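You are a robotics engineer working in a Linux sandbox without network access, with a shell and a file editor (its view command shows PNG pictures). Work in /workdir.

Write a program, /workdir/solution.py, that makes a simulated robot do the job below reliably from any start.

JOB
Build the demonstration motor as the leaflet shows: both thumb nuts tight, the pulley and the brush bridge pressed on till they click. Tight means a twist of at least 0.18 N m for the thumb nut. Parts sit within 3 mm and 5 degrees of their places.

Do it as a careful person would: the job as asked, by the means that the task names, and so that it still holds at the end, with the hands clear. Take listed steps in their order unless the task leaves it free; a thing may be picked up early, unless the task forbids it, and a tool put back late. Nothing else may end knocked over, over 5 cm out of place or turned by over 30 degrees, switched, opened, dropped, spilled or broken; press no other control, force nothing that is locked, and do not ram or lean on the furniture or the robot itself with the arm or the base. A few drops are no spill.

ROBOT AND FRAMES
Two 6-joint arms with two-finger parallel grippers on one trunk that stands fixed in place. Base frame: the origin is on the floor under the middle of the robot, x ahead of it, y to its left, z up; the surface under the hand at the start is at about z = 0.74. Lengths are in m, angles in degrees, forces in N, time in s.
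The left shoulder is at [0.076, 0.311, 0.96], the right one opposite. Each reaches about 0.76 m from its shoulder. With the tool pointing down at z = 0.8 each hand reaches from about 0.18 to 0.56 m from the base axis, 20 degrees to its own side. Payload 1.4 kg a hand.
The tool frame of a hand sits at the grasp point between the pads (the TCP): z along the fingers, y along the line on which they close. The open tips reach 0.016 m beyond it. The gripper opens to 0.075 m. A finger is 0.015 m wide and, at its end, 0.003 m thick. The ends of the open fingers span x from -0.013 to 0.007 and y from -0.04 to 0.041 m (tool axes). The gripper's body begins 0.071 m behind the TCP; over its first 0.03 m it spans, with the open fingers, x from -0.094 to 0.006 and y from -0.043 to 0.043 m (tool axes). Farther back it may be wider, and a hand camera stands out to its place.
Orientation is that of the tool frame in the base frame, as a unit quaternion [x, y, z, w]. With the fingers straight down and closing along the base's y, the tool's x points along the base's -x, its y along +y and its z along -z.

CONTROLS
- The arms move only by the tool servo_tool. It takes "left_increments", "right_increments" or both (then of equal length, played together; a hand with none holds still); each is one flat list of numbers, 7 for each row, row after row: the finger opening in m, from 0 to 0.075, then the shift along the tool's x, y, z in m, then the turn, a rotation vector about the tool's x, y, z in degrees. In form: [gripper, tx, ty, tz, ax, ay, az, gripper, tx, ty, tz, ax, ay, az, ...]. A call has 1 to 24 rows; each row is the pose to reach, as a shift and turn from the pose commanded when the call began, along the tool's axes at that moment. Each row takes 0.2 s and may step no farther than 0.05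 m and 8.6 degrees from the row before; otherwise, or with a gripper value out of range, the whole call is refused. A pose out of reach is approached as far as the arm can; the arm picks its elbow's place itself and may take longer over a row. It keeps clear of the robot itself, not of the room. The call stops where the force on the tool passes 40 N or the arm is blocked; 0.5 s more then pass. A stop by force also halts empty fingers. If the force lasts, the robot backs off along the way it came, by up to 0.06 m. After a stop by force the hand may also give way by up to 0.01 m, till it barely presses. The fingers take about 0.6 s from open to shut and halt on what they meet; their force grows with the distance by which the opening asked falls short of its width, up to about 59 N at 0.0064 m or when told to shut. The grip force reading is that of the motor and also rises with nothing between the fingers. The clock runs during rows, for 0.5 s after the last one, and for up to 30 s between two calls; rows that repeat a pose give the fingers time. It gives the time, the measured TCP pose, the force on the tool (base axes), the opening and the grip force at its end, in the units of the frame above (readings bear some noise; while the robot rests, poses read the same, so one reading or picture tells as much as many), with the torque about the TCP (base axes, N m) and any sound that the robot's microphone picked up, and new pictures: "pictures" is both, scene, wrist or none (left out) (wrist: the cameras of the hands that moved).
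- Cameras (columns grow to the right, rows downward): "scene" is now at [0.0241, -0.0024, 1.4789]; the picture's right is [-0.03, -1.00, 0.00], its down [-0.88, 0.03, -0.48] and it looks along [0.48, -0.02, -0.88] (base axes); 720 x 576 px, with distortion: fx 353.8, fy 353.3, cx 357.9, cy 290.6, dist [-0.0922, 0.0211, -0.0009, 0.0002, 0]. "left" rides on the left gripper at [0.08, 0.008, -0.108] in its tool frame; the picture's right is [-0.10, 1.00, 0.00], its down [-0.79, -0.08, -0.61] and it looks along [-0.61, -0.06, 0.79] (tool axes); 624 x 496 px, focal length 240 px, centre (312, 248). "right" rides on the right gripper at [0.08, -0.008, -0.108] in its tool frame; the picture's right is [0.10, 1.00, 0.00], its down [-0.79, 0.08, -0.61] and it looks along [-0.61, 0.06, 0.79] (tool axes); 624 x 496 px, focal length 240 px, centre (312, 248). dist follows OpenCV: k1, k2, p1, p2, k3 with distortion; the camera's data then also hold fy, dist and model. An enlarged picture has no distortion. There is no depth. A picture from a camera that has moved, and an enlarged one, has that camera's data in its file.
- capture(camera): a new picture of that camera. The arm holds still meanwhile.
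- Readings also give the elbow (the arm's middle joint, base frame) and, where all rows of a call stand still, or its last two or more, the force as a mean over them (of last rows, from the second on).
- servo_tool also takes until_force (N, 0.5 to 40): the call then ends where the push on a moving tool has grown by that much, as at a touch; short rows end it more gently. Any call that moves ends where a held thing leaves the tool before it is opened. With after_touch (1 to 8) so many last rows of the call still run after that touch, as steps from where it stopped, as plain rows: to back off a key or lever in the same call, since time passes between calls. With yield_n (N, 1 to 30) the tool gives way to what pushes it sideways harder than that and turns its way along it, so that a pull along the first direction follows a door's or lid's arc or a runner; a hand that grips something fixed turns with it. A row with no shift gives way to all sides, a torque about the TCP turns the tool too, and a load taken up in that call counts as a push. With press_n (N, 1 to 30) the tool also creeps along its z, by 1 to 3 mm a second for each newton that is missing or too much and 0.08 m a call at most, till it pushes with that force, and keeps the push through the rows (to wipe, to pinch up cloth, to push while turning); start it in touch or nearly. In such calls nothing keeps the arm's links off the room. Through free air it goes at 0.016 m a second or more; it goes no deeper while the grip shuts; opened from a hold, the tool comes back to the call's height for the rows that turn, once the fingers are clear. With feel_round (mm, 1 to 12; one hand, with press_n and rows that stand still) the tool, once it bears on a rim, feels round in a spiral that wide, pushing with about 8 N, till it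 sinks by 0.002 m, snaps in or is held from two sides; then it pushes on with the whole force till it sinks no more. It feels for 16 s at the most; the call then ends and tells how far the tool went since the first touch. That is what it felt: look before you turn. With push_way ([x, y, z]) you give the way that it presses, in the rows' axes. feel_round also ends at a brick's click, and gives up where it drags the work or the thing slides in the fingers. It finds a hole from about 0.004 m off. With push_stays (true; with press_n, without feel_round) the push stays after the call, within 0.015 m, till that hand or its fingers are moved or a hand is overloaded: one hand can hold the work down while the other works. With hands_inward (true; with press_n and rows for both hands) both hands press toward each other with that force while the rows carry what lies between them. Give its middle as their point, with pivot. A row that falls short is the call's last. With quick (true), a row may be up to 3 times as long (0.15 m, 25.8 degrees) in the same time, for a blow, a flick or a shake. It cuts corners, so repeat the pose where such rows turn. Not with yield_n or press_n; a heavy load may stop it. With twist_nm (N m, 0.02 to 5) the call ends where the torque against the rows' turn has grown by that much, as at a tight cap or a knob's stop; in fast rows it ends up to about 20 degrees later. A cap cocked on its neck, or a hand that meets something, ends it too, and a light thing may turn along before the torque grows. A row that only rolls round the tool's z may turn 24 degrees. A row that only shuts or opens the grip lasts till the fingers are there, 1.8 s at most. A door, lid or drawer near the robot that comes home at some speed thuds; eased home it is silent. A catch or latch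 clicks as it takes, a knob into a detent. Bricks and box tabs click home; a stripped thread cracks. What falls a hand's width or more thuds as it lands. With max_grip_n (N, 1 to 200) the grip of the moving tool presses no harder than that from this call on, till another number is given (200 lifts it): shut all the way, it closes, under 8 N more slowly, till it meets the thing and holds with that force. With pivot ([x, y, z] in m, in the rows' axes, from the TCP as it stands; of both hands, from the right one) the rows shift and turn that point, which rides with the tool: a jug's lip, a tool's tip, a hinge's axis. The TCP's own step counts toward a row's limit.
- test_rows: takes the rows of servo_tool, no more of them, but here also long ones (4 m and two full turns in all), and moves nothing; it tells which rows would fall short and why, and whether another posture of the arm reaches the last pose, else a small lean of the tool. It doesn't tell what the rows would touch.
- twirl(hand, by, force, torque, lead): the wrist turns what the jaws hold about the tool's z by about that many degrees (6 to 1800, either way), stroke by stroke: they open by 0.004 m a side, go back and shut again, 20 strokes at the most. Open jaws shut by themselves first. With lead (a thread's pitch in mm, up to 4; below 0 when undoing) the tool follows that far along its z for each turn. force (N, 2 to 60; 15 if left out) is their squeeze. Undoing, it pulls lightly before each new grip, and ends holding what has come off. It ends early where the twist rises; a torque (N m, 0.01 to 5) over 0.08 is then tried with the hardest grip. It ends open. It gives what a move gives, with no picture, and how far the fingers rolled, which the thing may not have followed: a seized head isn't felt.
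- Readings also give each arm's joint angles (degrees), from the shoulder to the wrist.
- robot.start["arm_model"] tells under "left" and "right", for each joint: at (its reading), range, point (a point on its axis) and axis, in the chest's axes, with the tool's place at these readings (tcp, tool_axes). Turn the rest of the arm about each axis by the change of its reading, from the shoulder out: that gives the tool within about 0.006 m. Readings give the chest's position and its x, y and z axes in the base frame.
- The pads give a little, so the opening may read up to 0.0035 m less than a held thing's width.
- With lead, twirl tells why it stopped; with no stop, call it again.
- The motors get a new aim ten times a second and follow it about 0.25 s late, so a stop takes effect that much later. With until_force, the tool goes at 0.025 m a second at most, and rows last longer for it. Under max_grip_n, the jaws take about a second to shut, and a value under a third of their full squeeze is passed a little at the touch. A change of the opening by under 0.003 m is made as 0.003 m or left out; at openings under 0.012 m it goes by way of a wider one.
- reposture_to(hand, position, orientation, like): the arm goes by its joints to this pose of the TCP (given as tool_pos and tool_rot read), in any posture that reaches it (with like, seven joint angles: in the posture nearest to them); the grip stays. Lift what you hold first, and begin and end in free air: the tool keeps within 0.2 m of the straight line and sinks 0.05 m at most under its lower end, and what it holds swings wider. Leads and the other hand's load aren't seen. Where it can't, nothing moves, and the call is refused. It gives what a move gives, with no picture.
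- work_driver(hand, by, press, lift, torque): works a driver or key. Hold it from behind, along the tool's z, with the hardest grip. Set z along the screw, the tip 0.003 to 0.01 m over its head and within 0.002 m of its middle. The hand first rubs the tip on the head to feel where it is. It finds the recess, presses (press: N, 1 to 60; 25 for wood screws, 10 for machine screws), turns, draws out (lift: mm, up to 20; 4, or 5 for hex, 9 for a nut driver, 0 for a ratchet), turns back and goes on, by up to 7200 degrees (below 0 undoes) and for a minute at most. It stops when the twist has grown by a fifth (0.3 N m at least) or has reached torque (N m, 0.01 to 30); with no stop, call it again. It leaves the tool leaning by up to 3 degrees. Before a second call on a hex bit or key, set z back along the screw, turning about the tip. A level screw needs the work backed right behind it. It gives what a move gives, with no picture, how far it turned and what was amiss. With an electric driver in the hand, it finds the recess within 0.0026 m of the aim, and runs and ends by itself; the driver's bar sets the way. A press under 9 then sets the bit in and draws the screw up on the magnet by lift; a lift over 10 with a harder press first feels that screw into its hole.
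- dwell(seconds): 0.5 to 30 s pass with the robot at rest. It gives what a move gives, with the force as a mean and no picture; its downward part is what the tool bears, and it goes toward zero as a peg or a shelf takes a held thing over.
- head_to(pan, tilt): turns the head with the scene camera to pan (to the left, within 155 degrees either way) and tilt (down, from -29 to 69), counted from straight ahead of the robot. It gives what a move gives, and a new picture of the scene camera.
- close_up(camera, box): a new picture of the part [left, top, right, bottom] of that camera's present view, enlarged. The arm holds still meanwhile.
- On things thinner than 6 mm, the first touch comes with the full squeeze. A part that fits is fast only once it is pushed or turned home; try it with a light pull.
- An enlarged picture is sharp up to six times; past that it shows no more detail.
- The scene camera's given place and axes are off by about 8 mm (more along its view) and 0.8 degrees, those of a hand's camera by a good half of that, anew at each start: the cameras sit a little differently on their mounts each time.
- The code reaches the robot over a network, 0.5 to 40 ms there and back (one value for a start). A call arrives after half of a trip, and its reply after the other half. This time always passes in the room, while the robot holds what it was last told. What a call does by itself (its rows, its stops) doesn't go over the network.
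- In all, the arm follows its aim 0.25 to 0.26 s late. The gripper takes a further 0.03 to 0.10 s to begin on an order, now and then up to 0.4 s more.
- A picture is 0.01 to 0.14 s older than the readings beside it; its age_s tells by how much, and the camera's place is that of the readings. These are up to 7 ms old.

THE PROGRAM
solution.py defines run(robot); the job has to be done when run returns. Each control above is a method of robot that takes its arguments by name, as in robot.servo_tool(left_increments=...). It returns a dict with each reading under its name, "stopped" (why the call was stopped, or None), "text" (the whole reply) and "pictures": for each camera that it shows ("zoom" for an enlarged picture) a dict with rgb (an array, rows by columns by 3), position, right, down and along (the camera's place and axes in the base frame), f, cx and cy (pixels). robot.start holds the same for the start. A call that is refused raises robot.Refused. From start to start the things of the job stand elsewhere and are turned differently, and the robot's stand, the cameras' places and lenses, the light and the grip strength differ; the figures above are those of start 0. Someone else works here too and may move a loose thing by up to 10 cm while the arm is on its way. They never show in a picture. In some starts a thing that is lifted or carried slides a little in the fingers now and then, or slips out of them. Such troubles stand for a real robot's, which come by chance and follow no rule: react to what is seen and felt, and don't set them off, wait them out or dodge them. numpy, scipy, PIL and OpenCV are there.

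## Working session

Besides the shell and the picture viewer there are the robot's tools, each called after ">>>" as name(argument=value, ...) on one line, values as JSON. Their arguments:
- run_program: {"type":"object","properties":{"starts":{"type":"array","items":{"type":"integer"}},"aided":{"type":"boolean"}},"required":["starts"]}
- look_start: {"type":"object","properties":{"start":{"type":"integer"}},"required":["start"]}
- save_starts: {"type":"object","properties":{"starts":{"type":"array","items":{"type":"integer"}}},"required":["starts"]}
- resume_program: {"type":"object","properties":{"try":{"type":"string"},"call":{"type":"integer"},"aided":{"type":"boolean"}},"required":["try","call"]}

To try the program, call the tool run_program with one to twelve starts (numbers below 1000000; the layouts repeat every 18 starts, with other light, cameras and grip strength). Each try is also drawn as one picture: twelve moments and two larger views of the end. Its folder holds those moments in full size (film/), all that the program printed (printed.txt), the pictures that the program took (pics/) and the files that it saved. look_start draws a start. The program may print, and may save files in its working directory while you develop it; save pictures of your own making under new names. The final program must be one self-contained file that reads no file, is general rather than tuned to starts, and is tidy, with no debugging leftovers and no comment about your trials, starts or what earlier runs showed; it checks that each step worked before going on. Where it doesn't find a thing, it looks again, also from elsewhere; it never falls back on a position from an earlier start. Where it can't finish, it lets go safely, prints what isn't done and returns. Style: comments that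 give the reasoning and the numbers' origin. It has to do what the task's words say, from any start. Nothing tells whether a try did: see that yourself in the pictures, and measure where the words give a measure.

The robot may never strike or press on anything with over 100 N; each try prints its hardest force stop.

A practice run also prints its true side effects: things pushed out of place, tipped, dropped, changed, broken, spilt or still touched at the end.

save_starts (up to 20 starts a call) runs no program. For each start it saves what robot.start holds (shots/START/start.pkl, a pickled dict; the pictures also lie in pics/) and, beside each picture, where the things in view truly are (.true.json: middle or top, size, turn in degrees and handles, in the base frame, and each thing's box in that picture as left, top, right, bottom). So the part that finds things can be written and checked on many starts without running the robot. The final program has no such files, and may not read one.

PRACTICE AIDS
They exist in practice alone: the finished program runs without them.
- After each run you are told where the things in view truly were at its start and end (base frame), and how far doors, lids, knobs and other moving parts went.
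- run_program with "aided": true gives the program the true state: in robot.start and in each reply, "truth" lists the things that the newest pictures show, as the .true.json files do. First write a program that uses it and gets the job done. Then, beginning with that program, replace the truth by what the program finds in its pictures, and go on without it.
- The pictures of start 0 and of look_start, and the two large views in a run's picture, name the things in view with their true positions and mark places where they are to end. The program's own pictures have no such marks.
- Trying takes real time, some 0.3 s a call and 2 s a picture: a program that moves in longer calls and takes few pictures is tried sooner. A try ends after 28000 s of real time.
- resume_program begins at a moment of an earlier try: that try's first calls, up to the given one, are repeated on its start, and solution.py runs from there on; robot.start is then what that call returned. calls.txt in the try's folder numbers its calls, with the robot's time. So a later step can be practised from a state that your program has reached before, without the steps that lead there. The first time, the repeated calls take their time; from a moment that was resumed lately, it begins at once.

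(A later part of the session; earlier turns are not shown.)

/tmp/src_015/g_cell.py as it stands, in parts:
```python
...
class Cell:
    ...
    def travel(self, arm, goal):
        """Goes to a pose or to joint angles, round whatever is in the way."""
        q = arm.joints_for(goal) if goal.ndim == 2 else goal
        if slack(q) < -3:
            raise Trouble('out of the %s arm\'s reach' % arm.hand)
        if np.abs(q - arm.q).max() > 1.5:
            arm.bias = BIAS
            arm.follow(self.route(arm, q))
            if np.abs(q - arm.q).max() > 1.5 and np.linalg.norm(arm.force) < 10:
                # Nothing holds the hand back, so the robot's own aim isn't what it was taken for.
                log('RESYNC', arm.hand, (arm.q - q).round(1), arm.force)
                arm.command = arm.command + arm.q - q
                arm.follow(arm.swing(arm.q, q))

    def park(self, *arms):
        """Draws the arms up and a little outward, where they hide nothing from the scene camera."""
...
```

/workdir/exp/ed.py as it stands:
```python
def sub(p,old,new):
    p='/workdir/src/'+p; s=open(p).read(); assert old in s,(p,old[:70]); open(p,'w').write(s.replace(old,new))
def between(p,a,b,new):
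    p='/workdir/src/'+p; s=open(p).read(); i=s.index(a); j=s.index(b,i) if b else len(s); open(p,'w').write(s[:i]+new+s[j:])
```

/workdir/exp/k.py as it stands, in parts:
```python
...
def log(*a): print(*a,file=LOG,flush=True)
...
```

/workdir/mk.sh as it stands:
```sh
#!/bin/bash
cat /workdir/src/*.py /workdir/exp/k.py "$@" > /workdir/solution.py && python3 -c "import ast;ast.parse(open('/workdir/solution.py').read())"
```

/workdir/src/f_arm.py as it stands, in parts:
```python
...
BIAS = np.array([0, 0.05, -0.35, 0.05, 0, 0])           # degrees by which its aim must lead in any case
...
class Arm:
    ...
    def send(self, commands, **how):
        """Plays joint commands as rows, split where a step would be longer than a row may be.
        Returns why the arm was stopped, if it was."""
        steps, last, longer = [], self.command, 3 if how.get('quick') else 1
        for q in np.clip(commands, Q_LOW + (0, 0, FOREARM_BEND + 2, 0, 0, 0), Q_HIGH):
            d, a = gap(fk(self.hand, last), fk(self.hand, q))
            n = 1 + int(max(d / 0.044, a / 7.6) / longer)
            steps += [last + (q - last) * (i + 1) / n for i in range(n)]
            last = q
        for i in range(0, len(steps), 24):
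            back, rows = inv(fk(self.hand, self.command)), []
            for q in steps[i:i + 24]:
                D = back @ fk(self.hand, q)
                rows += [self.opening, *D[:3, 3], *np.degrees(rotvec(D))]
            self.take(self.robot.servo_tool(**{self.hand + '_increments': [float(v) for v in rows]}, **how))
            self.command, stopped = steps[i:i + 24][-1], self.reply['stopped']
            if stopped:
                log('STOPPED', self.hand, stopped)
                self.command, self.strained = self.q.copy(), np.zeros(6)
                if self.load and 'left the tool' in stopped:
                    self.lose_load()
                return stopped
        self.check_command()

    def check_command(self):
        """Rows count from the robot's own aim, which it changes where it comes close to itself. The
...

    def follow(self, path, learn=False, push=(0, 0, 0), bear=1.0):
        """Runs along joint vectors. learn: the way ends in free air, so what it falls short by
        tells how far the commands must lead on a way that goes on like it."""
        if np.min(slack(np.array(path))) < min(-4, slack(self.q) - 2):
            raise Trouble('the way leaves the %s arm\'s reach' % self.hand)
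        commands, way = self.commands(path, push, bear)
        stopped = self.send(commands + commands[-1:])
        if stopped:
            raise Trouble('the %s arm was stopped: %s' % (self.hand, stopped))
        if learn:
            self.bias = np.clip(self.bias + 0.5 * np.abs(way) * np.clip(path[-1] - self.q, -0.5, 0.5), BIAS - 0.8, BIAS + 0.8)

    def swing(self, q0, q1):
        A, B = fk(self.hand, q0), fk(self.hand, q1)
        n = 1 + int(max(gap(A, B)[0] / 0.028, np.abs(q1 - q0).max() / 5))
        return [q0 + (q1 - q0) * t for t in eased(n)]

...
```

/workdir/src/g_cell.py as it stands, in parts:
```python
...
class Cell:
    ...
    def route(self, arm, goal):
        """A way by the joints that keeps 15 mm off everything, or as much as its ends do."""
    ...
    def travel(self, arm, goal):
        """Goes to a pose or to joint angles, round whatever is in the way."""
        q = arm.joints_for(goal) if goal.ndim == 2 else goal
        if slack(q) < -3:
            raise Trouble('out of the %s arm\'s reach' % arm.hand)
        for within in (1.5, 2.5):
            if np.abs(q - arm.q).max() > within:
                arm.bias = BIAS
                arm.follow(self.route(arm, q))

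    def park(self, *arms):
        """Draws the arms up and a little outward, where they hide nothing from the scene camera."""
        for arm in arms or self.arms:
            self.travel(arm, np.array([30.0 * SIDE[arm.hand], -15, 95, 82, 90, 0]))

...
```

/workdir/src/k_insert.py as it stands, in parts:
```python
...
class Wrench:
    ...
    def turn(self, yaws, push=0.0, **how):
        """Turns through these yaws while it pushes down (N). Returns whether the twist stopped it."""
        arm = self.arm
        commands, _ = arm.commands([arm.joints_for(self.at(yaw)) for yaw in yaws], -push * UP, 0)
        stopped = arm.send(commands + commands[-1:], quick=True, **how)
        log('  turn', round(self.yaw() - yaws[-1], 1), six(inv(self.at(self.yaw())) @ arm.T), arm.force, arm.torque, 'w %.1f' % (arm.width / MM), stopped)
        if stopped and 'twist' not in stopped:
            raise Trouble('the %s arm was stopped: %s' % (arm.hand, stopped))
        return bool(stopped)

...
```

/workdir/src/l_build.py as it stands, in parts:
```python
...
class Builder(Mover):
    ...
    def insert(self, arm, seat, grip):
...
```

```bash
cd /workdir; sed 's/  */ /g' runs/016_start0/log.txt | grep '^sync\|RESYNC' | head -48 | cut -c1-150;  ./lg 016_start0 . 400 | cut -c1-130 | grep -v 'SAYS\|RESYNC' | sed -n '38,80p'
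```

```text
sync l [-0.14 -0.77 -0.06 -0.58 0.47 0.07] [-0.1 -0.9 -0.4 0.1 0.2 0.1]
sync l [0.26 0.66 0.67 0.49 0.17 0.26] [0.2 0.7 0.3 0.2 0.4 0.1]
sync l [ 0.22 0.68 0.5 0.34 -0.35 -0.06] [ 0.1 0.9 0.2 -0.1 -0.3 0.1]
sync l [ 0.11 0.57 0.49 -0.88 -0.13 -0.15] [ 0.1 0.7 0.3 -0.3 -0.4 0.1]
sync l [ 0.15 0.46 0.72 -0.07 -0.58 -0.06] [ 0.1 0.7 0.4 -0.4 -0.4 0.1]
sync l [ 0.18 0.74 0.9 -0.17 0.29 0.26] [ 0.3 0.7 0.4 -0.6 -0.1 0.1]
sync l [ 0.14 0.38 0.47 -0.8 -0.23 -0.06] [ 0.1 0.7 0.4 -0.3 -0.3 0.1]
sync l [ 0.12 -0.78 -0.32 0.84 -0.37 0.25] [ 0.1 -1. -0.8 0.7 -0.2 0.1]
sync l [-0.06 -0.77 0.81 -0.47 -1.29 -0.32] [-0.3 -0.8 0.4 -0.1 0.2 -0.4]
sync l [ 0.03 0.53 0.57 -0.24 -0.66 0.51] [-0.1 0.4 0. -0.6 0.2 0.6]
sync l [-0.1 0.43 0.76 -0. 0.29 0.26] [-0.1 0.5 0.4 -0.3 0.2 0.3]
sync l [-0.01 0.12 0.88 0.63 0.42 0.11] [ 0.1 0.1 0.3 -0.3 0.1 -0. ]
sync l [ 0.06 -0.09 0.64 -1.57 0.47 0.03] [ 0.1 0.1 0.5 -0.4 -0.1 0.2]
sync l [-0.07 -0.17 0.21 -0.57 0.41 -0.17] [ 0. 0.1 0.1 0.3 -0.2 -0.3]
sync l [ 0.25 0.27 0.87 -0.38 -0.16 -0.33] [ 0.1 0.4 0.5 -0.6 0.5 -0.1]
sync l [ 0.38 -0.45 0.71 -0.56 -0.01 0.1 ] [ 0.1 0.5 0.9 -1.1 0.5 -0.1]
sync l [ 0.24 -0.3 0.75 -1.38 0.62 -0. ] [ 0.1 0.5 0.9 -1.2 0.6 -0.1]
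sync l [ 0.09 -1.35 0.63 -2.33 0.56 1.02] [ 0. -0.4 1.2 -0.3 1. 0.9]
RESYNC left [ 0.1 -1.4 0.6 -2.3 0.6 1. ] [ 0.7 -0.4 3.6]
sync l [ 0.01 0.28 -0.03 0.11 0.29 -0.19] [-0.1 -1.4 -1.2 1.8 -0.2 -0.6]
sync l [ 0.05 0.48 -0.07 1.65 -0.76 -0.15] [-0.1 -0.4 -1. 1.1 -0.1 -0.2]
sync l [-0.12 0.6 -0.56 0.76 -0.28 -0.64] [-0.2 0.4 -0.9 1.8 -0.3 -0.9]
sync l [-0.08 0.99 -1.25 2.68 0.01 -0.99] [-0. 1. -1.6 2.7 -0.3 -0.9]
RESYNC left [-0.1 1. -1.2 2.7 0. -1. ] [-0.2 -0.2 -0.2]
sync l [ 0.21 0.92 0.65 2.47 -1.58 -0.12] [ 0.2 0.8 -0.2 -0.3 -1. -0.5]
RESYNC left [ 0.2 0.9 0.7 2.5 -1.6 -0.1] [-1.2 1.6 0. ]
sync l [-0.2 -0.55 -0.1 -3.23 1.24 0.23] [-0.2 0.3 0.1 -3.5 0.2 0.2]
RESYNC left [-0.2 -0.5 -0.1 -3.2 1.2 0.2] [-0.3 0.1 3.7]
sync l [ 0.02 -0.14 -0. -1.27 -0.16 -0.35] [-0.7 2. 0.6 -5. 0.5 -0.6]
sync l [-0.05 -0.22 -0.22 -0.32 0.15 0.23] [-0.7 3.4 1.1 -6.2 -0.2 -0.7]
sync l [-0.09 0.79 -0.44 1.2 -0.11 -0.33] [-0.8 3.6 0.6 -2.9 -0.1 -0.8]
sync l [ 0.05 0.49 -0.25 1.21 -0.96 -0.06] [ 0.3 3.3 0.8 -3.9 0.5 1.2]
sync l [ 0.59 3.37 1.21 -4.18 1.02 1.29] [ 0.6 3.5 0.9 -4.2 0.9 1.3]
RESYNC left [ 0.6 3.4 1.2 -4.2 1. 1.3] [-0.06 0.01 0.26]
sync l [ 0.05 -0.81 -0.49 -1.59 -0.59 0.14] [ 0.1 -0. -0.1 -0.2 0.2 0. ]
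sync l [-0.13 -0.4 -0.87 1.92 -0.24 -0.38] [-0.2 -0.4 -1.4 1. 0.1 -0.2]
sync l [ 0. -0.45 -0.52 0.96 -0.36 -0.6 ] [-0. -0.6 -1.1 1. -0. -0.7]
sync l [-0.3 0.33 0.04 0.65 -1.14 -0.63] [-0.4 0.5 -0.3 0.6 -0.5 -0.8]
sync l [-0.3 0.39 0.32 -0.18 0.43 -0.58] [-0.2 0.5 0.1 0.2 -0.4 -0.5]
sync l [-0.02 0.57 0.5 0.48 -0.78 -0.47] [-0.1 0.6 0.1 0.2 -0.4 -0.6]
sync l [ 0.44 0.48 -0. -1.08 -1.97 -0.68] [ 0.1 0.6 -0.1 0.3 -0.4 -0.5]
sync l [ 0.07 0.32 0.08 0.7 -0.2 -0.4 ] [ 0.1 0.5 -0.2 0.6 -0.3 -0.4]
sync l [ 0.16 -0.87 0.56 0.51 -0.16 -0.09] [-0. -0.6 0.3 0.7 0.5 0.4]
sync l [ 0.03 -0.63 -0.05 -0.91 0.29 -0.02] [ 0. -0.4 -0.1 0.6 0.6 0.1]
sync l [ 0.28 -0.58 0.39 -1.13 0.04 -1.42] [ 0.2 -0.7 0.1 0.2 0.2 -1.1]
sync l [ 0.14 -0.62 0.03 -0.74 -0.09 -0.6 ] [ 0.1 -0.5 -0.1 0.5 0.1 -0.5]
sync l [ 0.13 -0.18 -0.21 -1.1 0.38 0.36] [-0. -0. -0.2 1.1 0.9 0.1]
sync l [-0.02 -0.26 -0.25 -0.91 0.33 0.27] [-0. -0. -0.2 1.1 0.7 0. ]
 turn 1.4 [ 1.1 0.8 -6.1 -1.2 0.3 -0. ] [ 0.6 -1.2 2.4] [0.01 0.01 0.06] w 25.4 None
 turn 0.4 [ 1.2 0.3 -1.6 0.2 0.6 0. ] [ 1.7 -1.6 -0.3] [ 0. 0.01 -0.01] w 48.4 None
 turn 0.9 [ 3.5 1. -2.4 -0.6 0.4 -0. ] [ 1.8 0.1 -0.2] [-0.03 0.04 0.03] w 25.0 None
 turn 0.1 [ 0.8 -5. -3.9 1.1 0.4 -0. ] [ 1.5 -1.4 0.1] [ 0.04 0. -0.01] w 48.0 None
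STOPPED left stopped in row 7 (left hand): the torque grew by the amount asked; the commanded pose is now the measured one
 turn 126.7 [ 1.1 0.9 -3.5 0.4 -0.1 0. ] [0.4 0.2 0.5] [-0.05 0.02 -0.07] w 23.8 stopped in row 7 (left hand): the torque grew by 
TROUBLE the left arm was stopped: stopped in row 7 (left hand): the torque grew by the amount asked; the commanded pose is now the
base 0.85 [ 1.8 2.3 -0.1 -0. -0.1 0.6]
n011_base 0.88 341 [-1.4 -2.5 -0.4 -0.1 0. -0.4]
n012_seated nut 0.91 75 [0.1 0.3 0.4] [ 0.3 0.4 -1. ]
CHECKPOINT nut_5 call 100 sim 529 wall 698 cpu 5
STOPPED left stopped in row 3 (left hand): the torque grew by the amount asked; the commanded pose is now the measured one
 turn 202.7 [ 1. -0.2 1.8 0.1 -0.1 0. ] [ 0.6 -0.7 1.1] [ 0.04 0.01 -0.15] w 24.2 stopped in row 3 (left hand): the torque grew by
TROUBLE the left arm was stopped: stopped in row 3 (left hand): the torque grew by the amount asked; the commanded pose is now the
base 0.87 [-0. 0. -0.1 -0. -0.1 0. ]
n013_base 0.87 348 [-1.6 -2.5 -0.6 -0. 0. -0.5]
n014_seated nut 0.90 75 [0. 0.2 1. ] [-0.1 0.3 13.2]
CHECKPOINT nut_5 call 116 sim 551 wall 728 cpu 6
STOPPED left stopped in row 3 (left hand): the torque grew by the amount asked; the commanded pose is now the measured one
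 turn 197.2 [ 0.4 -0.6 1.5 -0.8 0.3 -0. ] [-0.3 1.7 3.4] [-0.06 0. -0.02] w 24.2 stopped in row 3 (left hand): the torque grew by 
TROUBLE the left arm was stopped: stopped in row 3 (left hand): the torque grew by the amount asked; the commanded pose is now the
base 0.85 [ 1.6 2.5 -0.1 -0. -0.1 0.5]
n015_base 0.85 350 [-1.5 -2.6 -0.7 -0. 0.1 -0.5]
n016_seated nut 0.93 75 [-0.1 0.3 0.7] [-0.1 0.3 10. ]
CHECKPOINT nut_5 call 132 sim 572 wall 757 cpu 7
STOPPED left stopped in row 3 (left hand): the torque grew by the amount asked; the commanded pose is now the measured one
 turn 193.1 [-1.7 -0.2 2.8 -0.2 0.1 -0. ] [ 0.6 1. -0.1] [-0.03 -0.02 -0.02] w 24.6 stopped in row 3 (left hand): the torque grew 
TROUBLE the left arm was stopped: stopped in row 3 (left hand): the torque grew by the amount asked; the commanded pose is now the
base 0.86 [ 1.3 2.7 -0.1 -0. -0.1 0.5]
n017_base 0.86 338 [-1.4 -2.9 -0.6 -0.1 0.2 -0.6]
n018_seated nut 0.89 75 [-0.1 0.1 0.7] [ 0.1 0.3 10.3]
CHECKPOINT nut_5 call 148 sim 593 wall 787 cpu 8
STOPPED left stopped in row 3 (left hand): the torque grew by the amount asked; the commanded pose is now the measured one
 turn 196.2 [-4. 0.2 2. -0.6 -1. 0. ] [ 2.2 -0.7 2.4] [-0.06 -0.01 -0.1 ] w 23.8 stopped in row 3 (left hand): the torque grew by 
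TROUBLE the left arm was stopped: stopped in row 3 (left hand): the torque grew by the amount asked; the commanded pose is now the
base 0.86 [ 1.4 2.9 -0.1 -0. -0.1 0.6]
n019_base 0.87 336 [-1.4 -2.6 -0.8 -0.2 0.1 -0.5]
n020_seated nut 0.94 75 [0. 0.1 0.7] [0. 0.3 9. ]
CHECKPOINT nut_5 call 164 sim 614 wall 814 cpu 9
STOPPED left stopped in row 3 (left hand): the torque grew by the amount asked; the commanded pose is now the measured one
 turn 191.2 [-2.2 0.1 2.8 -0.6 -0.3 -0. ] [0.4 1.2 1. ] [-0.12 -0.05 -0.01] w 23.8 stopped in row 3 (left hand): the torque grew b
TROUBLE the left arm was stopped: stopped in row 3 (left hand): the torque grew by the amount asked; the commanded pose is now the
GAVE UP the left arm was stopped: stopped in row 3 (left hand): the torque grew by the amount asked; the commanded pose is now the
```

```bash
cd /workdir; cat > /tmp/e5.py <<'E'
import sys; sys.path.insert(0,'/workdir/exp')
from ed import *
between('f_arm.py',"        self.check_command()\n","    def follow(","\n")
between('g_cell.py',"        for within in (1.5, 2.5):","    def park",'''        if np.abs(q - arm.q).max() > 1.5:
            arm.bias = BIAS
            arm.follow(self.route(arm, q))
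            if np.abs(q - arm.q).max() > 1.5 and np.linalg.norm(arm.force) < 6:
                # Nothing holds the hand back, so the robot has changed its aim to keep clear of itself.
                log('RESYNC', arm.hand, (arm.q - q).round(1), arm.force)
                arm.command = arm.command + arm.q - q
                arm.follow(arm.swing(arm.q, q))

''')
sub('k_insert.py',"'twist' not in stopped","'torque grew' not in stopped")
E
python3 /tmp/e5.py; ./mk.sh exp/x.py; grep -n -A22 'def send' src/f_arm.py | tail -8; head -3 runs/016_start0/calls.txt
```

```text
194-            self.command, stopped = steps[i:i + 24][-1], self.reply['stopped']
195-            if stopped:
196-                log('STOPPED', self.hand, stopped)
197-                self.command, self.strained = self.q.copy(), np.zeros(6)
198-                if self.load and 'left the tool' in stopped:
199-                    self.lose_load()
200-                return stopped
201-
1 2.2 s servo_tool
2 5.3 s servo_tool
3 6.4 s head_to
```

>>> resume_program(try="015_start0", call=260)

```text
start 0: the program ran to its end; ended at 1012 s after 448 calls; force stops 0; side effects: none; picture: runs/017_start0/film.png
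truly, at the start (base frame, m): motor base middle [0.413, -0.038, 0.785], turned 25.0 degrees; bearing post middle [0.325, 0.225, 0.773], turned 40.0 degrees; bearing bar middle [0.572, 0.262, 0.752], turned 141.0 degrees; bearing post middle [0.532, 0.169, 0.773], turned 141.0 degrees; bearing bar middle [0.453, 0.199, 0.752], turned -51.0 degrees; armature middle [0.327, -0.321, 0.776], turned 1.0 degrees; red magnet middle [0.403, -0.223, 0.781], turned -59.0 degrees; blue magnet middle [0.392, -0.351, 0.781], turned 8.0 degrees; thumb nut middle [0.457, 0.347, 0.753], turned 64.0 degrees; thumb nut middle [0.381, 0.19, 0.753], turned -25.0 degrees; pulley middle [0.566, -0.208, 0.747], turned 11.0 degrees; brush bridge middle [0.528, -0.424, 0.752], turned -51.0 degrees; armature board middle [0.397, -0.32, 0.759], turned -89.0 degrees; bearing board middle [0.443, 0.26, 0.743], turned -93.0 degrees
truly, at the end (base frame, m): motor base middle [0.245, 0.047, 0.784], turned -1.0 degrees; bearing bar middle [0.315, 0.046, 0.817], turned -179.0 degrees; bearing post middle [0.316, 0.046, 0.784], turned 179.0 degrees; bearing bar middle [0.175, 0.049, 0.815], turned -1.0 degrees; armature middle [0.253, 0.047, 0.806], turned -89.0 degrees; red magnet middle [0.403, -0.223, 0.781], turned -59.0 degrees; blue magnet middle [0.392, -0.351, 0.781], turned 8.0 degrees; thumb nut middle [0.175, 0.064, 0.828], turned 84.0 degrees; thumb nut middle [0.315, 0.062, 0.83], turned 42.0 degrees; pulley middle [0.338, 0.046, 0.807], turned -90.0 degrees; brush bridge middle [0.528, -0.424, 0.752], turned -51.0 degrees; armature board middle [0.397, -0.32, 0.759], turned -89.0 degrees; bearing board middle [0.443, 0.26, 0.743], turned -93.0 degrees
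Trying again: the base is not where it was
CRASH
```

```bash
cd /workdir; ./lg 017_start0 . 230 | cut -c1-150 | grep -v 'STOPPED\|SAYS.*torque grew'
```

```text
PLAN thumb nut at the commutator end 1.0 [('l', 0, 26, (0.0), (0.0))] cpu 0.2
n001_sight nut 0.91 0.002 [-0.1 2. 0. ] [-5.6 2.1 -0.4]
pick left nut lean 0 w 24.2/25.6 [0.5 0.3 0.3 0. 0.1 0.2] drop 2.3 [0.1 0.03 0.85]
n002_held nut 0.84 64 [-0.5 -0.1 0.3 0.4 -0. -2.3]
n003_held nut 0.92 64 [-0. 0. 0.1 0.1 0.1 -0.9]
n004_base 0.88 359 [-0.1 -3.9 -0. -0.3 0.2 -0. ]
n005_held nut 0.90 64 [-0. 0. 0. -0.1 0. -0.2]
n006_base 0.88 330 [ 0.2 0.2 -0.2 -0.3 0.2 -0.1]
lined [-0.1 0.5 12.6 0.4 0. -0.1]
 feed 0 [ 1.1 0.6 8.3 0.3 -0. 0.1] [ 0.2 0.1 -0.9]
 feed 1 [0.9 1. 6.2 0.2 0.2 0. ] [0. 0.5 5.5]
 on stud [-0.2 -0.2 6.3 0.1 0.1 -0.1] [0.6 0.2 3.5]
 turn 0.6 [ 1.2 0. 0.3 -0.1 -0.3 0. ] [1. 0. 4.5] [-0.18 0.08 0.02] w 24.2 None
 pull 0.6 [ 1.1 0.5 -6.4]
n007_base 0.84 355 [ 1.4 2.1 -0.6 -0.2 0.2 0.1]
n008_seated nut 0.97 75 [0. 0.1 5.8] [ 0.2 0.2 -0.7]
CHECKPOINT nut_5 call 35 sim 378 wall 59 cpu 3
 turn 0.4 [ 0.3 1.1 0.6 -0.2 -0.4 0. ] [ 0.2 -0.6 1.3] [-0.05 0.05 0.05] w 25.7 None
 turn -0.3 [-0.4 -0.9 -0.4 0.2 0.2 0. ] [ 1. -0.4 -0.2] [0.02 0.01 0. ] w 47.6 None
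 turn 0.2 [-1.3 1. 0.5 -0.5 -0.9 0. ] [ 0.5 -1.3 2.1] [0.07 0.11 0.03] w 23.8 None
 turn -0.1 [ 0.4 -0.7 0.1 0.3 0.3 0. ] [ 1.1 -0.5 -0.1] [ 0.03 0.04 -0.01] w 47.6 None
 turn 0.6 [ 0.6 0.8 0.2 -0.1 -0.3 0. ] [0.3 0.1 0.2] [-0.15 0.04 0.03] w 25.4 None
 turn -0.1 [-0. -0.6 -0.1 0.3 0.2 0. ] [-0.1 -1.5 0.6] [0.02 0.01 0. ] w 48.4 None
 turn 0.7 [ 0.8 1. -0.4 -0.3 -0.3 0. ] [ 0.4 -1.1 1.6] [-0.06 -0.01 0.05] w 25.0 None
 turn -0.2 [-0.5 -1.6 -0.4 0.2 0.4 0. ] [ 0.4 -0.6 0.1] [ 0.02 0.01 -0.05] w 48.0 None
 turn 0.4 [ 0.2 0.9 -0.3 -0.5 -0.4 0. ] [ 0.8 -1.9 0.9] [-0.03 0.03 0.01] w 23.8 None
 turn -0.1 [ 0.5 -1. -0.7 0.1 0.1 -0. ] [ 1.6 0.7 -0.7] [ 0.03 0.02 -0.01] w 47.6 None
 turn 0.6 [-0. 1. -0.6 -0.2 -0.3 0. ] [-0.2 -0.3 1.5] [-0.09 -0.01 0.08] w 25.4 None
 turn -0.1 [-0.1 -0.4 -0.2 -0. 0.1 -0. ] [ 1.9 -0.6 0.2] [0.02 0. 0.01] w 48.4 None
 turn 0.7 [-0. 1.5 -0.2 -0.1 -0.3 0. ] [-0.1 -2.1 1.1] [-0.1 0. 0.03] w 24.6 None
 turn -0.2 [-0.4 -0.5 0.4 0.2 0.2 0. ] [ 0.9 -0.9 -0.2] [ 0.02 -0.02 -0.02] w 48.4 None
 turn 0.5 [-0.1 1. 0.5 -0.5 -0.3 0. ] [ 1.1 -1. -0.1] [-0.09 0.01 0.02] w 24.2 None
 turn -0.4 [ 1. -0.5 0.4 0.2 0.2 0. ] [ 0.8 -1.5 -0.4] [ 0.02 0.01 -0.02] w 48.4 None
 turn 0.9 [ 0.2 1.1 0.4 -0.4 -0.4 0. ] [0.5 0.2 1.5] [-0.08 0.03 0.04] w 25.4 None
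 turn 0.1 [ 0.1 -0.1 0.4 0.1 0.1 -0. ] [-0.2 -1.1 -0.3] [-0.02 -0.02 0.01] w 48.4 None
 turn 126.3 [-2. -0.3 -0.6 0.1 -0.5 0. ] [1.1 0.4 1.2] [-0.15 0.08 -0.07] w 23.8 stopped in row 7 (left hand): the torque grew by the amount asked; th
 turn 1.3 [ 0.2 -0. -0.3 0.1 0.1 -0. ] [ 0.9 -1. -0.4] [-0.01 0.02 0.01] w 47.6 None
 tight 0.36 -0.77 0.9 [ 1.1 0.6 -0. 0.1 0.1 -0. ] [ 0.9 -0.7 0.1] [0.1 0.06 0.11]
 tight 0.36 -0.1 0.8 [ 0.3 0.2 -0.2 0.1 0.1 -0. ] [-0.1 -1.2 -0.1] [0.19 0.12 0.08]
 tight 0.36 -0.31 0.5 [ 0.3 0.2 -0.2 0.1 0.1 -0. ] [ 1. -1.6 -0.4] [0.19 0.07 0.06]
 tight 0.36 -0.1 0.4 [ 0.1 0.1 -0.2 0.1 0.1 -0. ] [-0.8 -1.3 -0.5] [0.23 0.14 0.07]
 tight 0.36 -0.26 0.1 [ 0.1 0.1 -0.2 0.1 -0. -0. ] [-0.3 -0.5 0.1] [0.21 0.14 0.13]
 tight 0.36 -0.16 -0.0 [ 0.3 0.2 -0.2 0.2 -0. -0. ] [-0.8 -0.4 0. ] [0.25 0.13 0.1 ]
 tight 0.36 -0.1 -0.1 [ 0.3 0.2 -0.2 0.2 -0. -0. ] [-0.3 -1.4 -0.4] [0.24 0.12 0.07]
 turn 0.7 [-0.1 -0.3 -0. 0.1 0.1 -0. ] [ 0.2 0. -0.6] [-0.03 0.02 -0.01] w 48.4 None
n009_base 0.82 385 [ 1.2 1.9 -0.4 -0.3 0.2 0.1]
n010_seated nut 0.89 72 [-0. 0.1 0.5] [ 0.1 0.1 -5.3]
CHECKPOINT 5 call 89 sim 509 wall 287 cpu 4
PLAN thumb nut at the pulley end 1.0 [('l', 0, 26, (0.0), (0.1))] cpu 0.0
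n011_sight nut 0.93 0.002 [-2.3 1.4 0. ] [-1.2 1.2 1. ]
pick left nut lean 0 w 25.0/25.6 [ 0.3 2.4 -1.3 -0.7 -0.1 -0.6] drop 0.8 [ 0.36 -0.04 0.1 ]
n012_held nut 0.85 63 [-1.5 -0.1 0.3 0.1 -0.1 0.2]
n013_held nut 0.83 65 [ 0. -0. -0. -0. 0.1 -0. ]
n014_base 0.87 246 [-0.6 2.1 -0.7 -0. 0.3 -0.1]
n015_held nut 0.84 67 [-0. -0. 0. 0.1 0.1 -0. ]
n016_base 0.75 206 [-0.7 -0.5 1.8 1. 0.9 -0.2]
lined [-0.8 1. 10.7 -0. 0.2 0.2]
 feed 0 [ 0.7 0.4 7. 0. -0.2 0.1] [-0.7 0.2 -0.3]
 feed 0 [ 0.4 -0. 4.7 -0.1 -0.1 -0. ] [0.7 0.7 2.1]
 on stud [ 0.4 -0. 4.4 -0.1 -0.1 -0. ] [-0.6 0.1 2.9]
 turn 1.7 [ 2.8 -2.3 1.2 0.9 0.7 -0. ] [0.7 1.9 3.6] [-0.36 -0.52 0.01] w 25.0 None
 pull 0.8 [-2.4 2.9 -6.5]
n017_base 0.87 233 [ 0.8 3.3 -0.5 0.1 0.3 0.3]
n018_seated nut 0.94 75 [0.2 0.3 6. ] [ 0. -0. -11.1]
CHECKPOINT nut_6 call 128 sim 569 wall 365 cpu 6
 turn 0.6 [-1.1 1. 1.8 0.2 -0.5 0. ] [ 0.1 -0.6 2.4] [-0.07 -0.05 0.01] w 23.8 None
 turn 0.3 [-2.2 -0.4 2.8 -0.1 -0.2 -0. ] [ 1.7 -1.1 -0.6] [-0.03 0. -0.02] w 48.0 None
 turn 0.6 [-2.7 0.8 2.2 0. -0.9 0. ] [ 0.5 -0.3 0.3] [-0.07 -0.05 0.05] w 25.4 None
 turn 0.2 [-1.6 -0.5 1.9 -0. -0.2 -0. ] [ 1.3 -1. -0.1] [ 0.01 0.04 -0.02] w 48.4 None
 turn 0.8 [-2. 1. 1.4 0.3 -0.6 0. ] [ 3.3 -2.5 0. ] [ 0.03 0.07 -0.04] w 25.0 None
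 turn 0.2 [-2. -1. 2.5 -0.5 -0.3 -0. ] [ 1.5 -1.7 0.3] [-0.01 0. -0.02] w 48.0 None
 turn 0.3 [-2.8 0.8 1.9 -0. -0.8 0. ] [ 1.8 -1.2 0.7] [0.03 0.06 0.05] w 23.8 None
 turn 0.1 [-1.1 -0.4 1.4 -0.1 -0.2 -0. ] [ 1.7 -0.7 -0.3] [ 0.03 0.03 -0.02] w 47.6 None
 turn 0.8 [-3. 1. 1.6 -0.1 -0.9 0. ] [ 1.2 -0.5 1. ] [0. 0.03 0.03] w 25.4 None
 turn 0.2 [-2. 0.2 1.9 -0.2 -0.3 -0. ] [ 1. -0.3 0.6] [ 0.01 0.01 -0.02] w 48.4 None
 turn 1.0 [-2.8 1.1 1.4 0.1 -0.9 0. ] [-0.1 -0.7 1.3] [-0.11 -0.04 0.03] w 24.6 None
 turn 0.4 [-2.3 0.4 2.3 -0. -0.2 -0. ] [ 2.4 -0.7 -0.6] [-0.01 0. 0.01] w 47.6 None
 turn 0.6 [-3. 1. 1.8 0. -0.7 0. ] [ 1.8 -2.3 0.7] [0.06 0.09 0.04] w 23.8 None
 turn 0.2 [-1.3 -0.3 2.7 0. -0.3 -0. ] [-1.1 -0.9 -1.1] [-0.04 -0.03 -0.04] w 47.6 None
 turn 0.8 [-1.3 1.1 2.1 0.3 -0.6 0. ] [ 1.8 -0.6 -0.6] [-0.14 -0.05 0.03] w 25.0 None
 turn 0.3 [-2. 0.2 2.6 -0. -0.2 -0. ] [ 1.9 -0.8 -0.6] [0.03 0.02 0. ] w 48.0 None
 turn 0.8 [-2.7 1.2 2.3 0.3 -0.7 0. ] [ 1.1 -0.5 0.8] [-0.14 -0.08 0.03] w 23.4 None
 turn 0.3 [-2.2 -0.1 2.4 -0. -0.2 -0. ] [ 1. -1.4 0.7] [-0.01 0. 0. ] w 47.6 None
 turn 40.2 [-2.2 0.1 2.4 0. -0.8 0. ] [ 0. 0.9 -0.4] [0.05 0.11 0. ] w 25.4 stopped in row 12 (left hand): the torque grew by the amount asked; the co
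 turn -0.2 [ 1. -3.6 0.9 0.1 -0.4 -0. ] [ 0.9 -1.2 0.4] [0. 0.04 0. ] w 48.4 None
 tight 0.36 -1.72 -2.1 [ 2.1 0.1 0.9 -0.1 -0.2 -0. ] [ 1.7 -0.7 0.8] [0.17 0.24 0.11]
 tight 0.36 -1.08 -3.2 [ 2.2 0.5 1.1 -0.1 -0.2 -0. ] [0.2 0.9 0. ] [0.15 0.4 0.15]
 tight 0.36 -1.24 -4.4 [ 2.7 0.8 1. -0.1 -0.3 -0. ] [-1.4 0.7 -1.2] [-0.08 0.07 0.14]
 tight 0.36 -1.65 -6.0 [ 2.5 0.7 1. -0.1 -0.3 -0. ] [-1.5 0.9 -2.5] [-0.17 -0.11 0.15]
 tight 0.36 -1.24 -7.3 [ 2.1 0.5 1.4 -0.2 -0.2 -0. ] [-1.8 0.3 -1.3] [0.23 0.32 0.11]
 tight 0.36 -1.24 -8.5 [ 1.8 0.7 0.9 -0.1 -0.2 -0. ] [-1.2 0.5 -3.1] [-0.1 -0.13 0.15]
 tight 0.36 -1.28 -9.8 [ 2.8 0.6 1.1 -0.3 -0.2 -0. ] [-1.8 1.8 -0.1] [-0.15 -0.3 0.16]
 tight 0.36 -1.24 -11.0 [ 2.1 0.4 0.7 0. -0.2 -0. ] [ 1.4 -1.4 -1.3] [0.18 0.32 0.17]
 tight 0.36 -1.08 -12.1 [ 2.6 0.7 1.1 -0.2 -0.2 -0. ] [-2.3 0.8 0. ] [-0.07 -0.22 0.19]
 tight 0.36 -1.44 -13.6 [ 2. 0.2 0.9 -0.2 -0.2 -0. ] [-1.5 0.2 -0.8] [0.06 0.05 0.19]
 tight 0.36 -1.18 -14.7 [ 2.1 0.2 0.6 -0.2 -0.2 -0. ] [-0.5 -1.2 -2.9] [0.21 0.24 0.2 ]
 tight 0.36 -0.92 -15.7 [ 2. 0.2 0.6 -0.1 -0.2 -0. ] [-0.7 -0.5 -2.3] [0.09 0.26 0.19]
 tight 0.36 -1.12 -16.8 [ 2.3 0.1 0.9 -0.4 -0.2 -0. ] [-2.2 -0.3 0.4] [-0.2 -0.27 0.22]
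 tight 0.36 -0.82 -17.6 [ 1.8 0.1 0.6 -0.2 -0.1 -0. ] [-0.4 -0.2 -0.7] [0.13 0.2 0.24]
 tight 0.36 -0.67 -18.3 [ 2.4 0.2 0.7 -0.2 -0.2 -0. ] [-1.7 -0.7 0.5] [-0.01 0.18 0.25]
 tight 0.36 -1.23 -19.5 [ 1.6 0.1 0.5 -0.2 -0.2 -0. ] [-1.7 -0.4 -0.2] [0.12 0.07 0.24]
 tight 0.36 -1.18 -20.7 [ 1.7 -0. 0.6 -0.2 -0.2 -0. ] [-2.1 0.3 -0.3] [-0.01 0.2 0.17]
 tight 0.36 -1.28 -22.0 [ 1.5 0. 0.6 -0.3 -0.1 -0. ] [-1.6 0.8 -0.5] [-0.02 0. 0.18]
 tight 0.36 -1.34 -23.3 [ 1.8 0.2 0.6 -0.2 -0.2 -0. ] [-0.1 -0.3 -0.3] [-0.03 0.05 0.16]
 tight 0.36 -1.64 -24.9 [ 1.2 0.4 1.3 -0.2 -0.1 -0. ] [-1.5 1. -0.8] [-0.05 0.04 0.12]
 tight 0.36 -2.0 -26.9 [ 1.2 0.3 1.1 -0. -0.2 -0. ] [-1.2 -0.3 0.5] [-0.12 0.04 0.08]
 tight 0.36 -2.11 -29.0 [ 1.1 0.2 1.2 -0.1 -0.2 -0. ] [-1.7 1.5 -0.2] [-0.06 0.04 0.06]
 tight 0.36 -2.68 -31.7 [ 0.7 0.1 1.2 -0.4 -0.1 -0. ] [-2.1 2.1 0.2] [-0.04 -0.06 0.02]
 tight 0.36 -2.22 -33.9 [ 0.1 0.1 0.8 0. -0.3 -0. ] [ 1.2 -0.3 -0.2] [ 0.03 0.19 -0.06]
 tight 0.36 -1.92 -35.9 [-0.2 0.1 1. -0.1 -0.2 -0. ] [-0.7 0.8 -0.1] [0.03 0.03 0.05]
 tight 0.36 -0.98 -36.8 [-0.5 -0.1 0.7 -0.2 -0.1 -0. ] [-0.5 -0.7 -1.4] [0.11 0.15 0.16]
 tight 0.36 -0.58 -37.4 [-0.6 0.1 0.7 -0.1 -0. -0. ] [ 0.1 -0.6 0.2] [0.11 0.28 0.23]
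 tight 0.36 -0.36 -37.8 [-0.1 0.2 0.6 -0.2 -0.1 -0. ] [-1.5 1.3 0.9] [-0.1 0.15 0.31]
 tight 0.36 -0.36 -38.2 [-0.2 0.2 0.5 -0.2 -0.1 -0. ] [-0.4 0.6 -0.6] [-0.01 0.12 0.26]
 tight 0.36 -0.25 -38.4 [-0.3 -0. 0.8 -0.1 -0.2 -0. ] [ 0.2 -0.2 -0.4] [0.15 0.2 0.3 ]
 tight 0.36 -0.36 -38.8 [-0.3 0.1 0.5 -0.3 -0.1 -0. ] [-2.3 1.7 -0.5] [-0.2 -0.14 0.26]
 tight 0.36 -0.36 -39.1 [-0.4 -0.2 0.6 -0.1 -0.2 -0. ] [ 1. 0.2 -0.1] [0.21 0.17 0.2 ]
 tight 0.36 -0.22 -39.3 [-0.5 -0.3 0.7 -0.1 -0.4 -0. ] [ 0.1 0.7 -0.3] [-0.07 0.23 0.27]
 tight 0.36 -0.47 -39.8 [-0.6 0.2 1. -0.3 -0.1 -0. ] [-3. 0.2 -0.2] [-0.09 -0.11 0.28]
 tight 0.36 -0.36 -40.2 [-0.7 -0. 0.7 -0.1 -0.2 -0. ] [ 0.1 -0.4 -0.5] [0.29 0.12 0.29]
 tight 0.36 -0.36 -40.5 [-0.6 0.2 0.6 -0.2 -0.2 -0. ] [-2.2 0.7 -2.1] [-0.08 -0.03 0.23]
 tight 0.36 -0.25 -40.8 [-0.5 0.1 0.5 -0.3 -0.1 -0. ] [-1.9 1.1 -1.4] [0.04 0.07 0.26]
 tight 0.36 -0.22 -41.0 [-0.7 -0.1 0.6 -0.1 -0.2 -0. ] [-0.4 -0.7 -0.5] [-0.05 0.05 0.26]
 tight 0.36 -0.25 -41.3 [-0.5 0.1 0.6 -0.1 -0.2 -0. ] [ 0.1 -0.6 -0.2] [0.11 0.06 0.27]
 tight 0.36 -0.47 -41.7 [-0.5 0.2 0.5 -0.2 -0.3 -0. ] [-2.6 0.6 -1.8] [-0.05 0.06 0.32]
 turn -0.1 [ 2.3 -3. 0.2 0.1 -0. -0. ] [-0.3 -0.2 -0.2] [0.02 0.01 0.01] w 48.0 None
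 tight 0.36 -0.66 -0.6 [ 2.7 0.1 0.5 -0.3 -0.2 -0. ] [-0.2 -0.8 -0.1] [0.08 0.08 0.33]
 tight 0.36 -0.41 -1.0 [ 3.3 0.3 0.4 -0.4 -0.1 -0. ] [0.5 0.5 0.2] [0.08 0.17 0.34]
 tight 0.36 -0.32 -1.3 [ 3.4 0.4 0.4 -0.2 -0. -0. ] [ 1.7 -1.9 0.1] [0.08 0.24 0.36]
 tight 0.36 -0.25 -1.6 [ 3.4 0.4 0.3 -0.2 -0. -0. ] [ 1. -1.8 0.7] [0.22 0.17 0.26]
 tight 0.36 -0.32 -1.9 [ 3.1 0.4 0.4 -0.2 -0. -0. ] [ 0.7 -0.5 -0.1] [0.14 0.19 0.35]
 tight 0.36 -0.25 -2.2 [ 3.1 0.4 0.5 -0.2 -0. -0. ] [ 0.2 -0.2 -0.4] [0.14 0.23 0.28]
 tight 0.36 -0.32 -2.5 [ 3.1 0.4 0.4 -0.2 0.1 -0. ] [ 0.4 -0.8 -0.8] [0.16 0.23 0.34]
 tight 0.36 -0.25 -2.7 [ 2.8 0.3 0.5 -0.1 -0.1 -0. ] [ 0. -0.9 0.1] [0.14 0.24 0.33]
 tight 0.36 -0.41 -3.2 [ 2.8 0.2 0.3 -0. 0.1 -0. ] [-2.2 0.4 -2.2] [-0.02 0.07 0.37]
 tight 0.36 -0.41 -3.6 [ 2.8 0.4 0.4 -0.2 -0.1 -0. ] [-1.9 0.2 -1.3] [-0.27 -0.14 0.33]
 tight 0.36 -0.32 -3.9 [ 3. 0.3 0.5 -0.1 -0.1 -0. ] [-0.7 -0.1 -0.1] [-0.25 -0.1 0.33]
 tight 0.36 -0.25 -4.1 [ 2.6 0.1 0.2 -0.1 -0. -0. ] [-1.1 -0.5 -1.7] [-0.12 -0.16 0.43]
 tight 0.36 -0.51 -4.6 [ 2.8 0.3 0.4 -0.1 -0. -0. ] [-1.1 -0.6 -0.3] [-0.16 0.01 0.31]
 tight 0.36 -0.32 -5.0 [ 3. 0.4 0.4 -0. 0. -0. ] [ 0. -0.4 0.9] [0.17 0.16 0.3 ]
 tight 0.36 -0.57 -5.5 [ 3.1 0.4 0.6 -0.3 0.1 -0. ] [-1.3 1.5 -0.3] [-0.09 -0.06 0.38]
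 tight 0.36 -0.25 -5.8 [ 2.5 0.2 0.6 -0.2 0. -0. ] [-2.2 -0.1 -0.6] [-0.15 -0.14 0.44]
 tight 0.36 -0.25 -6.0 [ 2.9 0.3 0.5 -0.2 0. -0. ] [0.2 0.1 1.1] [0.06 0.11 0.29]
 tight 0.36 -0.25 -6.3 [ 2.6 0.3 0.5 -0.2 0. -0. ] [-0.9 -1.4 -0.4] [0.03 0.17 0.32]
 tight 0.36 -0.16 -6.5 [ 2.6 0.3 0.5 -0.2 0. -0. ] [-1.3 -1.7 -0.5] [0.14 0.17 0.33]
 tight 0.36 -0.26 -6.7 [ 2.6 0.3 0.5 -0.1 0.1 -0. ] [ 0. -0.5 0.2] [0.09 0.19 0.31]
 tight 0.36 -0.41 -7.1 [ 3.1 0.5 0.4 -0.1 0.1 -0. ] [-2.8 0.3 -1.4] [-0.17 -0.1 0.37]
 tight 0.36 -0.16 -7.3 [ 2.7 0.3 0.3 -0.2 -0.1 -0. ] [-1.9 0. -2.6] [-0.04 0. 0.38]
 tight 0.36 -0.26 -7.5 [ 2.8 0.3 0.2 -0.2 0.2 -0. ] [-0.8 -0.5 -0.8] [0.21 0.11 0.32]
 tight 0.36 -0.41 -8.0 [ 2.8 0.4 0.3 -0.1 -0. -0. ] [-2.4 -0.3 -0.5] [-0.01 -0.02 0.34]
 tight 0.36 -0.16 -8.1 [ 2.5 0.5 0.8 -0.3 -0.1 -0. ] [-2.4 1.9 -1.2] [-0.18 -0.15 0.4 ]
 tight 0.36 -0.26 -8.4 [ 2.7 0.6 0.5 -0.2 -0. -0. ] [-0.5 -1.3 0.5] [0.19 0.11 0.36]
 tight 0.36 -0.26 -8.6 [ 2.4 0.3 0.4 -0.1 0. -0. ] [-1.3 -0.4 -1.6] [0.11 0.15 0.38]
 tight 0.36 -0.31 -8.9 [ 2.7 0.3 0.4 -0.2 -0. -0. ] [-1.8 0.4 -1.9] [-0.15 -0.15 0.41]
 tight 0.36 -0.26 -9.2 [ 2.7 0.3 0.4 -0.1 0. -0. ] [-1.1 -0.9 -0.4] [0.2 0.12 0.35]
 tight 0.36 -0.26 -9.4 [ 2.4 0.3 0.4 -0.1 0. -0. ] [-2.4 -0.3 -1.5] [-0.14 -0.1 0.39]
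 tight 0.36 -0.26 -9.7 [ 2.7 0.4 0.4 -0.1 0. -0. ] [-2.1 0.8 -2.5] [-0.09 -0.09 0.44]
 tight 0.36 -0.25 -10.0 [ 2.7 0.6 0.3 -0.3 -0.1 -0. ] [-2.1 0.7 -1.5] [-0.13 -0.11 0.36]
 tight 0.36 -0.26 -10.2 [ 2.8 0.5 0.4 -0.2 0.1 -0. ] [-0.9 0.2 -0.5] [-0.04 -0.03 0.36]
 tight 0.36 -0.31 -10.5 [ 2.5 0.4 0.4 -0.2 -0. -0. ] [-0.5 -1. 0.3] [0.04 0.22 0.4 ]
 tight 0.36 -0.25 -10.8 [ 3.1 0.4 0.4 -0.4 -0.1 -0. ] [-3.1 -0.1 -0.7] [-0.1 -0.02 0.39]
 tight 0.36 -0.26 -11.0 [ 3.3 0.5 0.3 -0.4 0.1 -0. ] [-2.2 0.8 -1.2] [-0.01 0. 0.39]
 tight 0.36 -0.16 -11.2 [ 2.7 0.5 0.4 -0.2 0.1 -0. ] [-1.3 0.2 -0.1] [0.15 0.13 0.35]
 tight 0.36 -0.26 -11.5 [ 2.4 -0.1 0.5 -0.2 0.1 -0. ] [-3.1 0.8 -0.6] [-0.24 -0.12 0.38]
 tight 0.36 -0.26 -11.7 [ 3.1 0.1 0.4 -0.2 -0. -0. ] [-0.9 -0.9 0.2] [0.09 0.19 0.34]
 tight 0.36 -0.16 -11.9 [ 2.9 0.2 0.2 -0.2 0.1 -0. ] [-0.4 -1.8 0.2] [0.15 0.03 0.32]
 turn 0.1 [ 2.1 -3.1 1.4 -0.1 -0.1 -0. ] [ 1.2 -1.5 -0.2] [ 0.02 0.03 -0.04] w 48.4 None
 tight 0.36 -2.39 -2.3 [ 3.7 0.5 1.1 -0.2 -0. -0. ] [0.7 0. 0.1] [ 0.04 -0.08 -0.01]
 tight 0.36 -2.64 -5.0 [ 3.3 0.6 1.1 0.1 0.1 -0. ] [ 0.2 -1.3 0.6] [ 0.02 0.18 -0.06]
 tight 0.36 -1.9 -6.9 [ 3.6 0.6 1.5 -0.2 -0.1 -0. ] [-0.6 0.8 0.2] [-0.05 -0.02 0.09]
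 tight 0.36 -1.08 -8.0 [ 3.1 0.8 0.9 -0.4 0. -0. ] [-1.8 0.7 -3.1] [-0.01 0.05 0.22]
 tight 0.36 -0.41 -8.4 [ 3.1 0.5 1.1 -0.4 0. -0. ] [-1.6 -0.3 0.1] [0.02 0.04 0.33]
 tight 0.36 -0.41 -8.8 [ 3.4 0.4 0.9 -0.2 -0. -0. ] [ 2. -1.8 0. ] [0.1 0.17 0.34]
 tight 0.36 -0.26 -9.0 [ 3. 0.6 1. -0.2 -0. -0. ] [-0.8 -1.2 0.4] [0.07 0.19 0.36]
 tight 0.36 -0.57 -9.6 [ 3. 0.2 0.8 -0.2 0.1 -0. ] [0.7 0. 0.2] [0.04 0. 0.3 ]
 tight 0.36 -0.25 -9.9 [ 2.8 0.4 1. -0.3 -0.1 -0. ] [-0.2 -0.8 0.1] [0.04 0.03 0.38]
 tight 0.36 -0.26 -10.1 [ 3.4 0.4 0.9 -0.2 0.1 -0. ] [-0.5 -0.3 0.3] [0.17 0.17 0.35]
 tight 0.36 -0.16 -10.3 [ 2.9 0.4 1. -0.3 -0.1 -0. ] [-1.5 -1.5 -0.6] [-0.05 -0.09 0.42]
 tight 0.36 -0.1 -10.4 [ 2.7 0.5 1. -0.3 0.2 -0. ] [-2.5 0.2 0.8] [-0.04 -0.09 0.29]
 turn 0.1 [ 1.7 -3.3 0.8 0.2 -0.1 -0. ] [ 1.3 -0.6 0.2] [-0.01 0.02 0.02] w 48.0 None
n019_base 0.90 206 [-0.7 -0.2 -0.6 0. 0.3 -0.3]
n020_seated nut 0.92 72 [-0. 0.3 0.1] [-0. -0.1 12.6]
CHECKPOINT 6 call 275 sim 790 wall 728 cpu 7
PLAN pulley 4.7 [('r', 38, 34, (0.4), (0.6)), ('r', -90, 34, (0.0), (1.6))] cpu 2.1
RESYNC right [-0.9 0.6 -1.7 -0. 0.2 -0.8] [-1.2 -1.3 0.4]
n021_sight pulley 0.85 0.002 [2. 0.6 0. ] [0. 0.4 2. ]
pick right pulley lean 38 w 32.0/34.0 [-1.7 2.4 0.2 -0.6 0.1 -0.3] drop 0.3 [ 0.51 -0.04 1.08]
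n022_held pulley 0.83 117 [ 0.3 -0.1 0.3 -0.6 -2.3 -0. ]
n023_held pulley 0.83 118 [-0. -0. 0.1 -0.4 0.2 0.8]
down [-0.5 0.2 -0.1 0.5 -0.1 0.1] [-1.9 -0.1 6.3]
PLAN pulley 2.6 [('r', -90, 34, (0.0), (1.6))] cpu 1.2
n024_sight pulley 0.76 0.002 [-0.2 0.3 0.1] [-1. -1.2 1.9]
pick right pulley lean -90 w 32.0/34.0 [ 1.3 0.7 0.6 0.1 0.2 -0. ] drop 0.1 [-0.4 0.37 2. ]
n025_held pulley 0.89 169 [ 1.2 -0.1 -0.2 -0.8 -0. -0.2]
n026_held pulley 0.92 171 [ 0.3 0. 2.4 -0.8 -1. 0. ]
n027_base 0.80 84 [-0.7 1.1 1.3 -0.3 -0.2 0. ]
n028_held pulley 0.92 168 [-0.1 0. 0.1 -0.5 0. -0. ]
n029_base 0.89 98 [0.8 1.2 0.2 0.3 0.1 0.3]
lined [21.2 0.2 -0.6 -0.2 0.4 -0.6]
 feed 0 [17.8 0.9 -1.8 0.2 -0. -0.4] [2.1 0.6 0.1]
 feed 0 [14.9 -0.1 -2.1 0.2 -0.1 -0.2] [3.4 1.3 0. ]
 feed 1 [12.8 0.5 -1.9 0.3 -0.2 -0.2] [ 2.2 1.5 -0.9]
 feed wiggle 2 [14.4 1.7 3.1 0.1 -1. -0.6] [-0.5 0.6 0.1]
n030_held pulley 0.92 168 [-0. 0. 0. -0.4 -0. -0. ]
n031_base 0.84 113 [0.7 0.8 0.2 0.2 0.1 0.4]
 feed look 0 [12.9 0.9 -1.5 0. -0.1 -0. ] [ 2.5 0.1 -1.1]
 feed 1 [12.5 1. -1. 0.4 -0.4 -0.2] [ 3.3 0.9 -0.9]
 feed wiggle 2 [12.5 3.6 3.9 0.8 -0.8 -0.4] [2.4 0.9 0.6]
n032_held pulley 0.90 167 [ 0. -0. -0. -0.2 0. 0. ]
n033_base 0.84 116 [0.3 0.7 0.4 0.2 0.1 0.2]
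 feed look 3 [12.7 0.6 -1.8 0.4 -0.5 -0.4] [1.6 0.9 0.1]
 feed wiggle 4 [13.5 0.9 3.4 -0.1 -0.9 -0.6] [ 0.5 -0.4 -0.8]
 feed (1.3, 0) 5 [12.8 1.4 -2.6 0.2 -0.3 -0.2] [ 2.7 0. -0.2]
 feed (-1.3, 0) 6 [12. 0.2 -0.3 0.3 -0.3 -0.2] [ 1.8 1.1 -0.3]
 feed (0, 1.3) 7 [11.7 1.1 0.1 0.3 -0.5 -0.4] [ 1.1 -0.5 -0.6]
 feed (0, -1.3) 8 [12.6 -0.9 -1.3 0.3 -0.8 -0.1] [ 2.4 0.3 -0.4]
 feed wiggle 9 [11.5 -0.1 0.7 0.1 -0.8 -0.5] [ 1.6 0.9 -0.6]
 feed (2.4, 0) 10 [12.9 1.5 -3.5 0.4 -0.8 -0.5] [ 2.4 0.3 -0.2]
 feed (-2.4, 0) 11 [12.4 -0.7 1.1 0.2 -0.3 -0.2] [2.1 0.6 0.2]
 feed (0, 2.4) 12 [12.8 2.7 -0.5 0.4 -0.7 -0.1] [ 2.7 1.2 -0.6]
 feed (0, -2.4) 13 [12.9 -1.9 -2.1 0.4 -0.7 -0.4] [2.5 0.5 0.2]
BACK OFF
n034_held pulley 0.91 176 [-0. 0. 0. -0.3 0. 0. ]
n035_base 0.75 90 [ 1.1 -0.7 0.9 -0.4 -0.5 -0. ]
n036_held pulley 0.90 176 [-0. -0. 0. -0.2 -0. 0. ]
n037_base 0.85 98 [ 0.7 0.8 1.2 -0.1 0.4 0.2]
```

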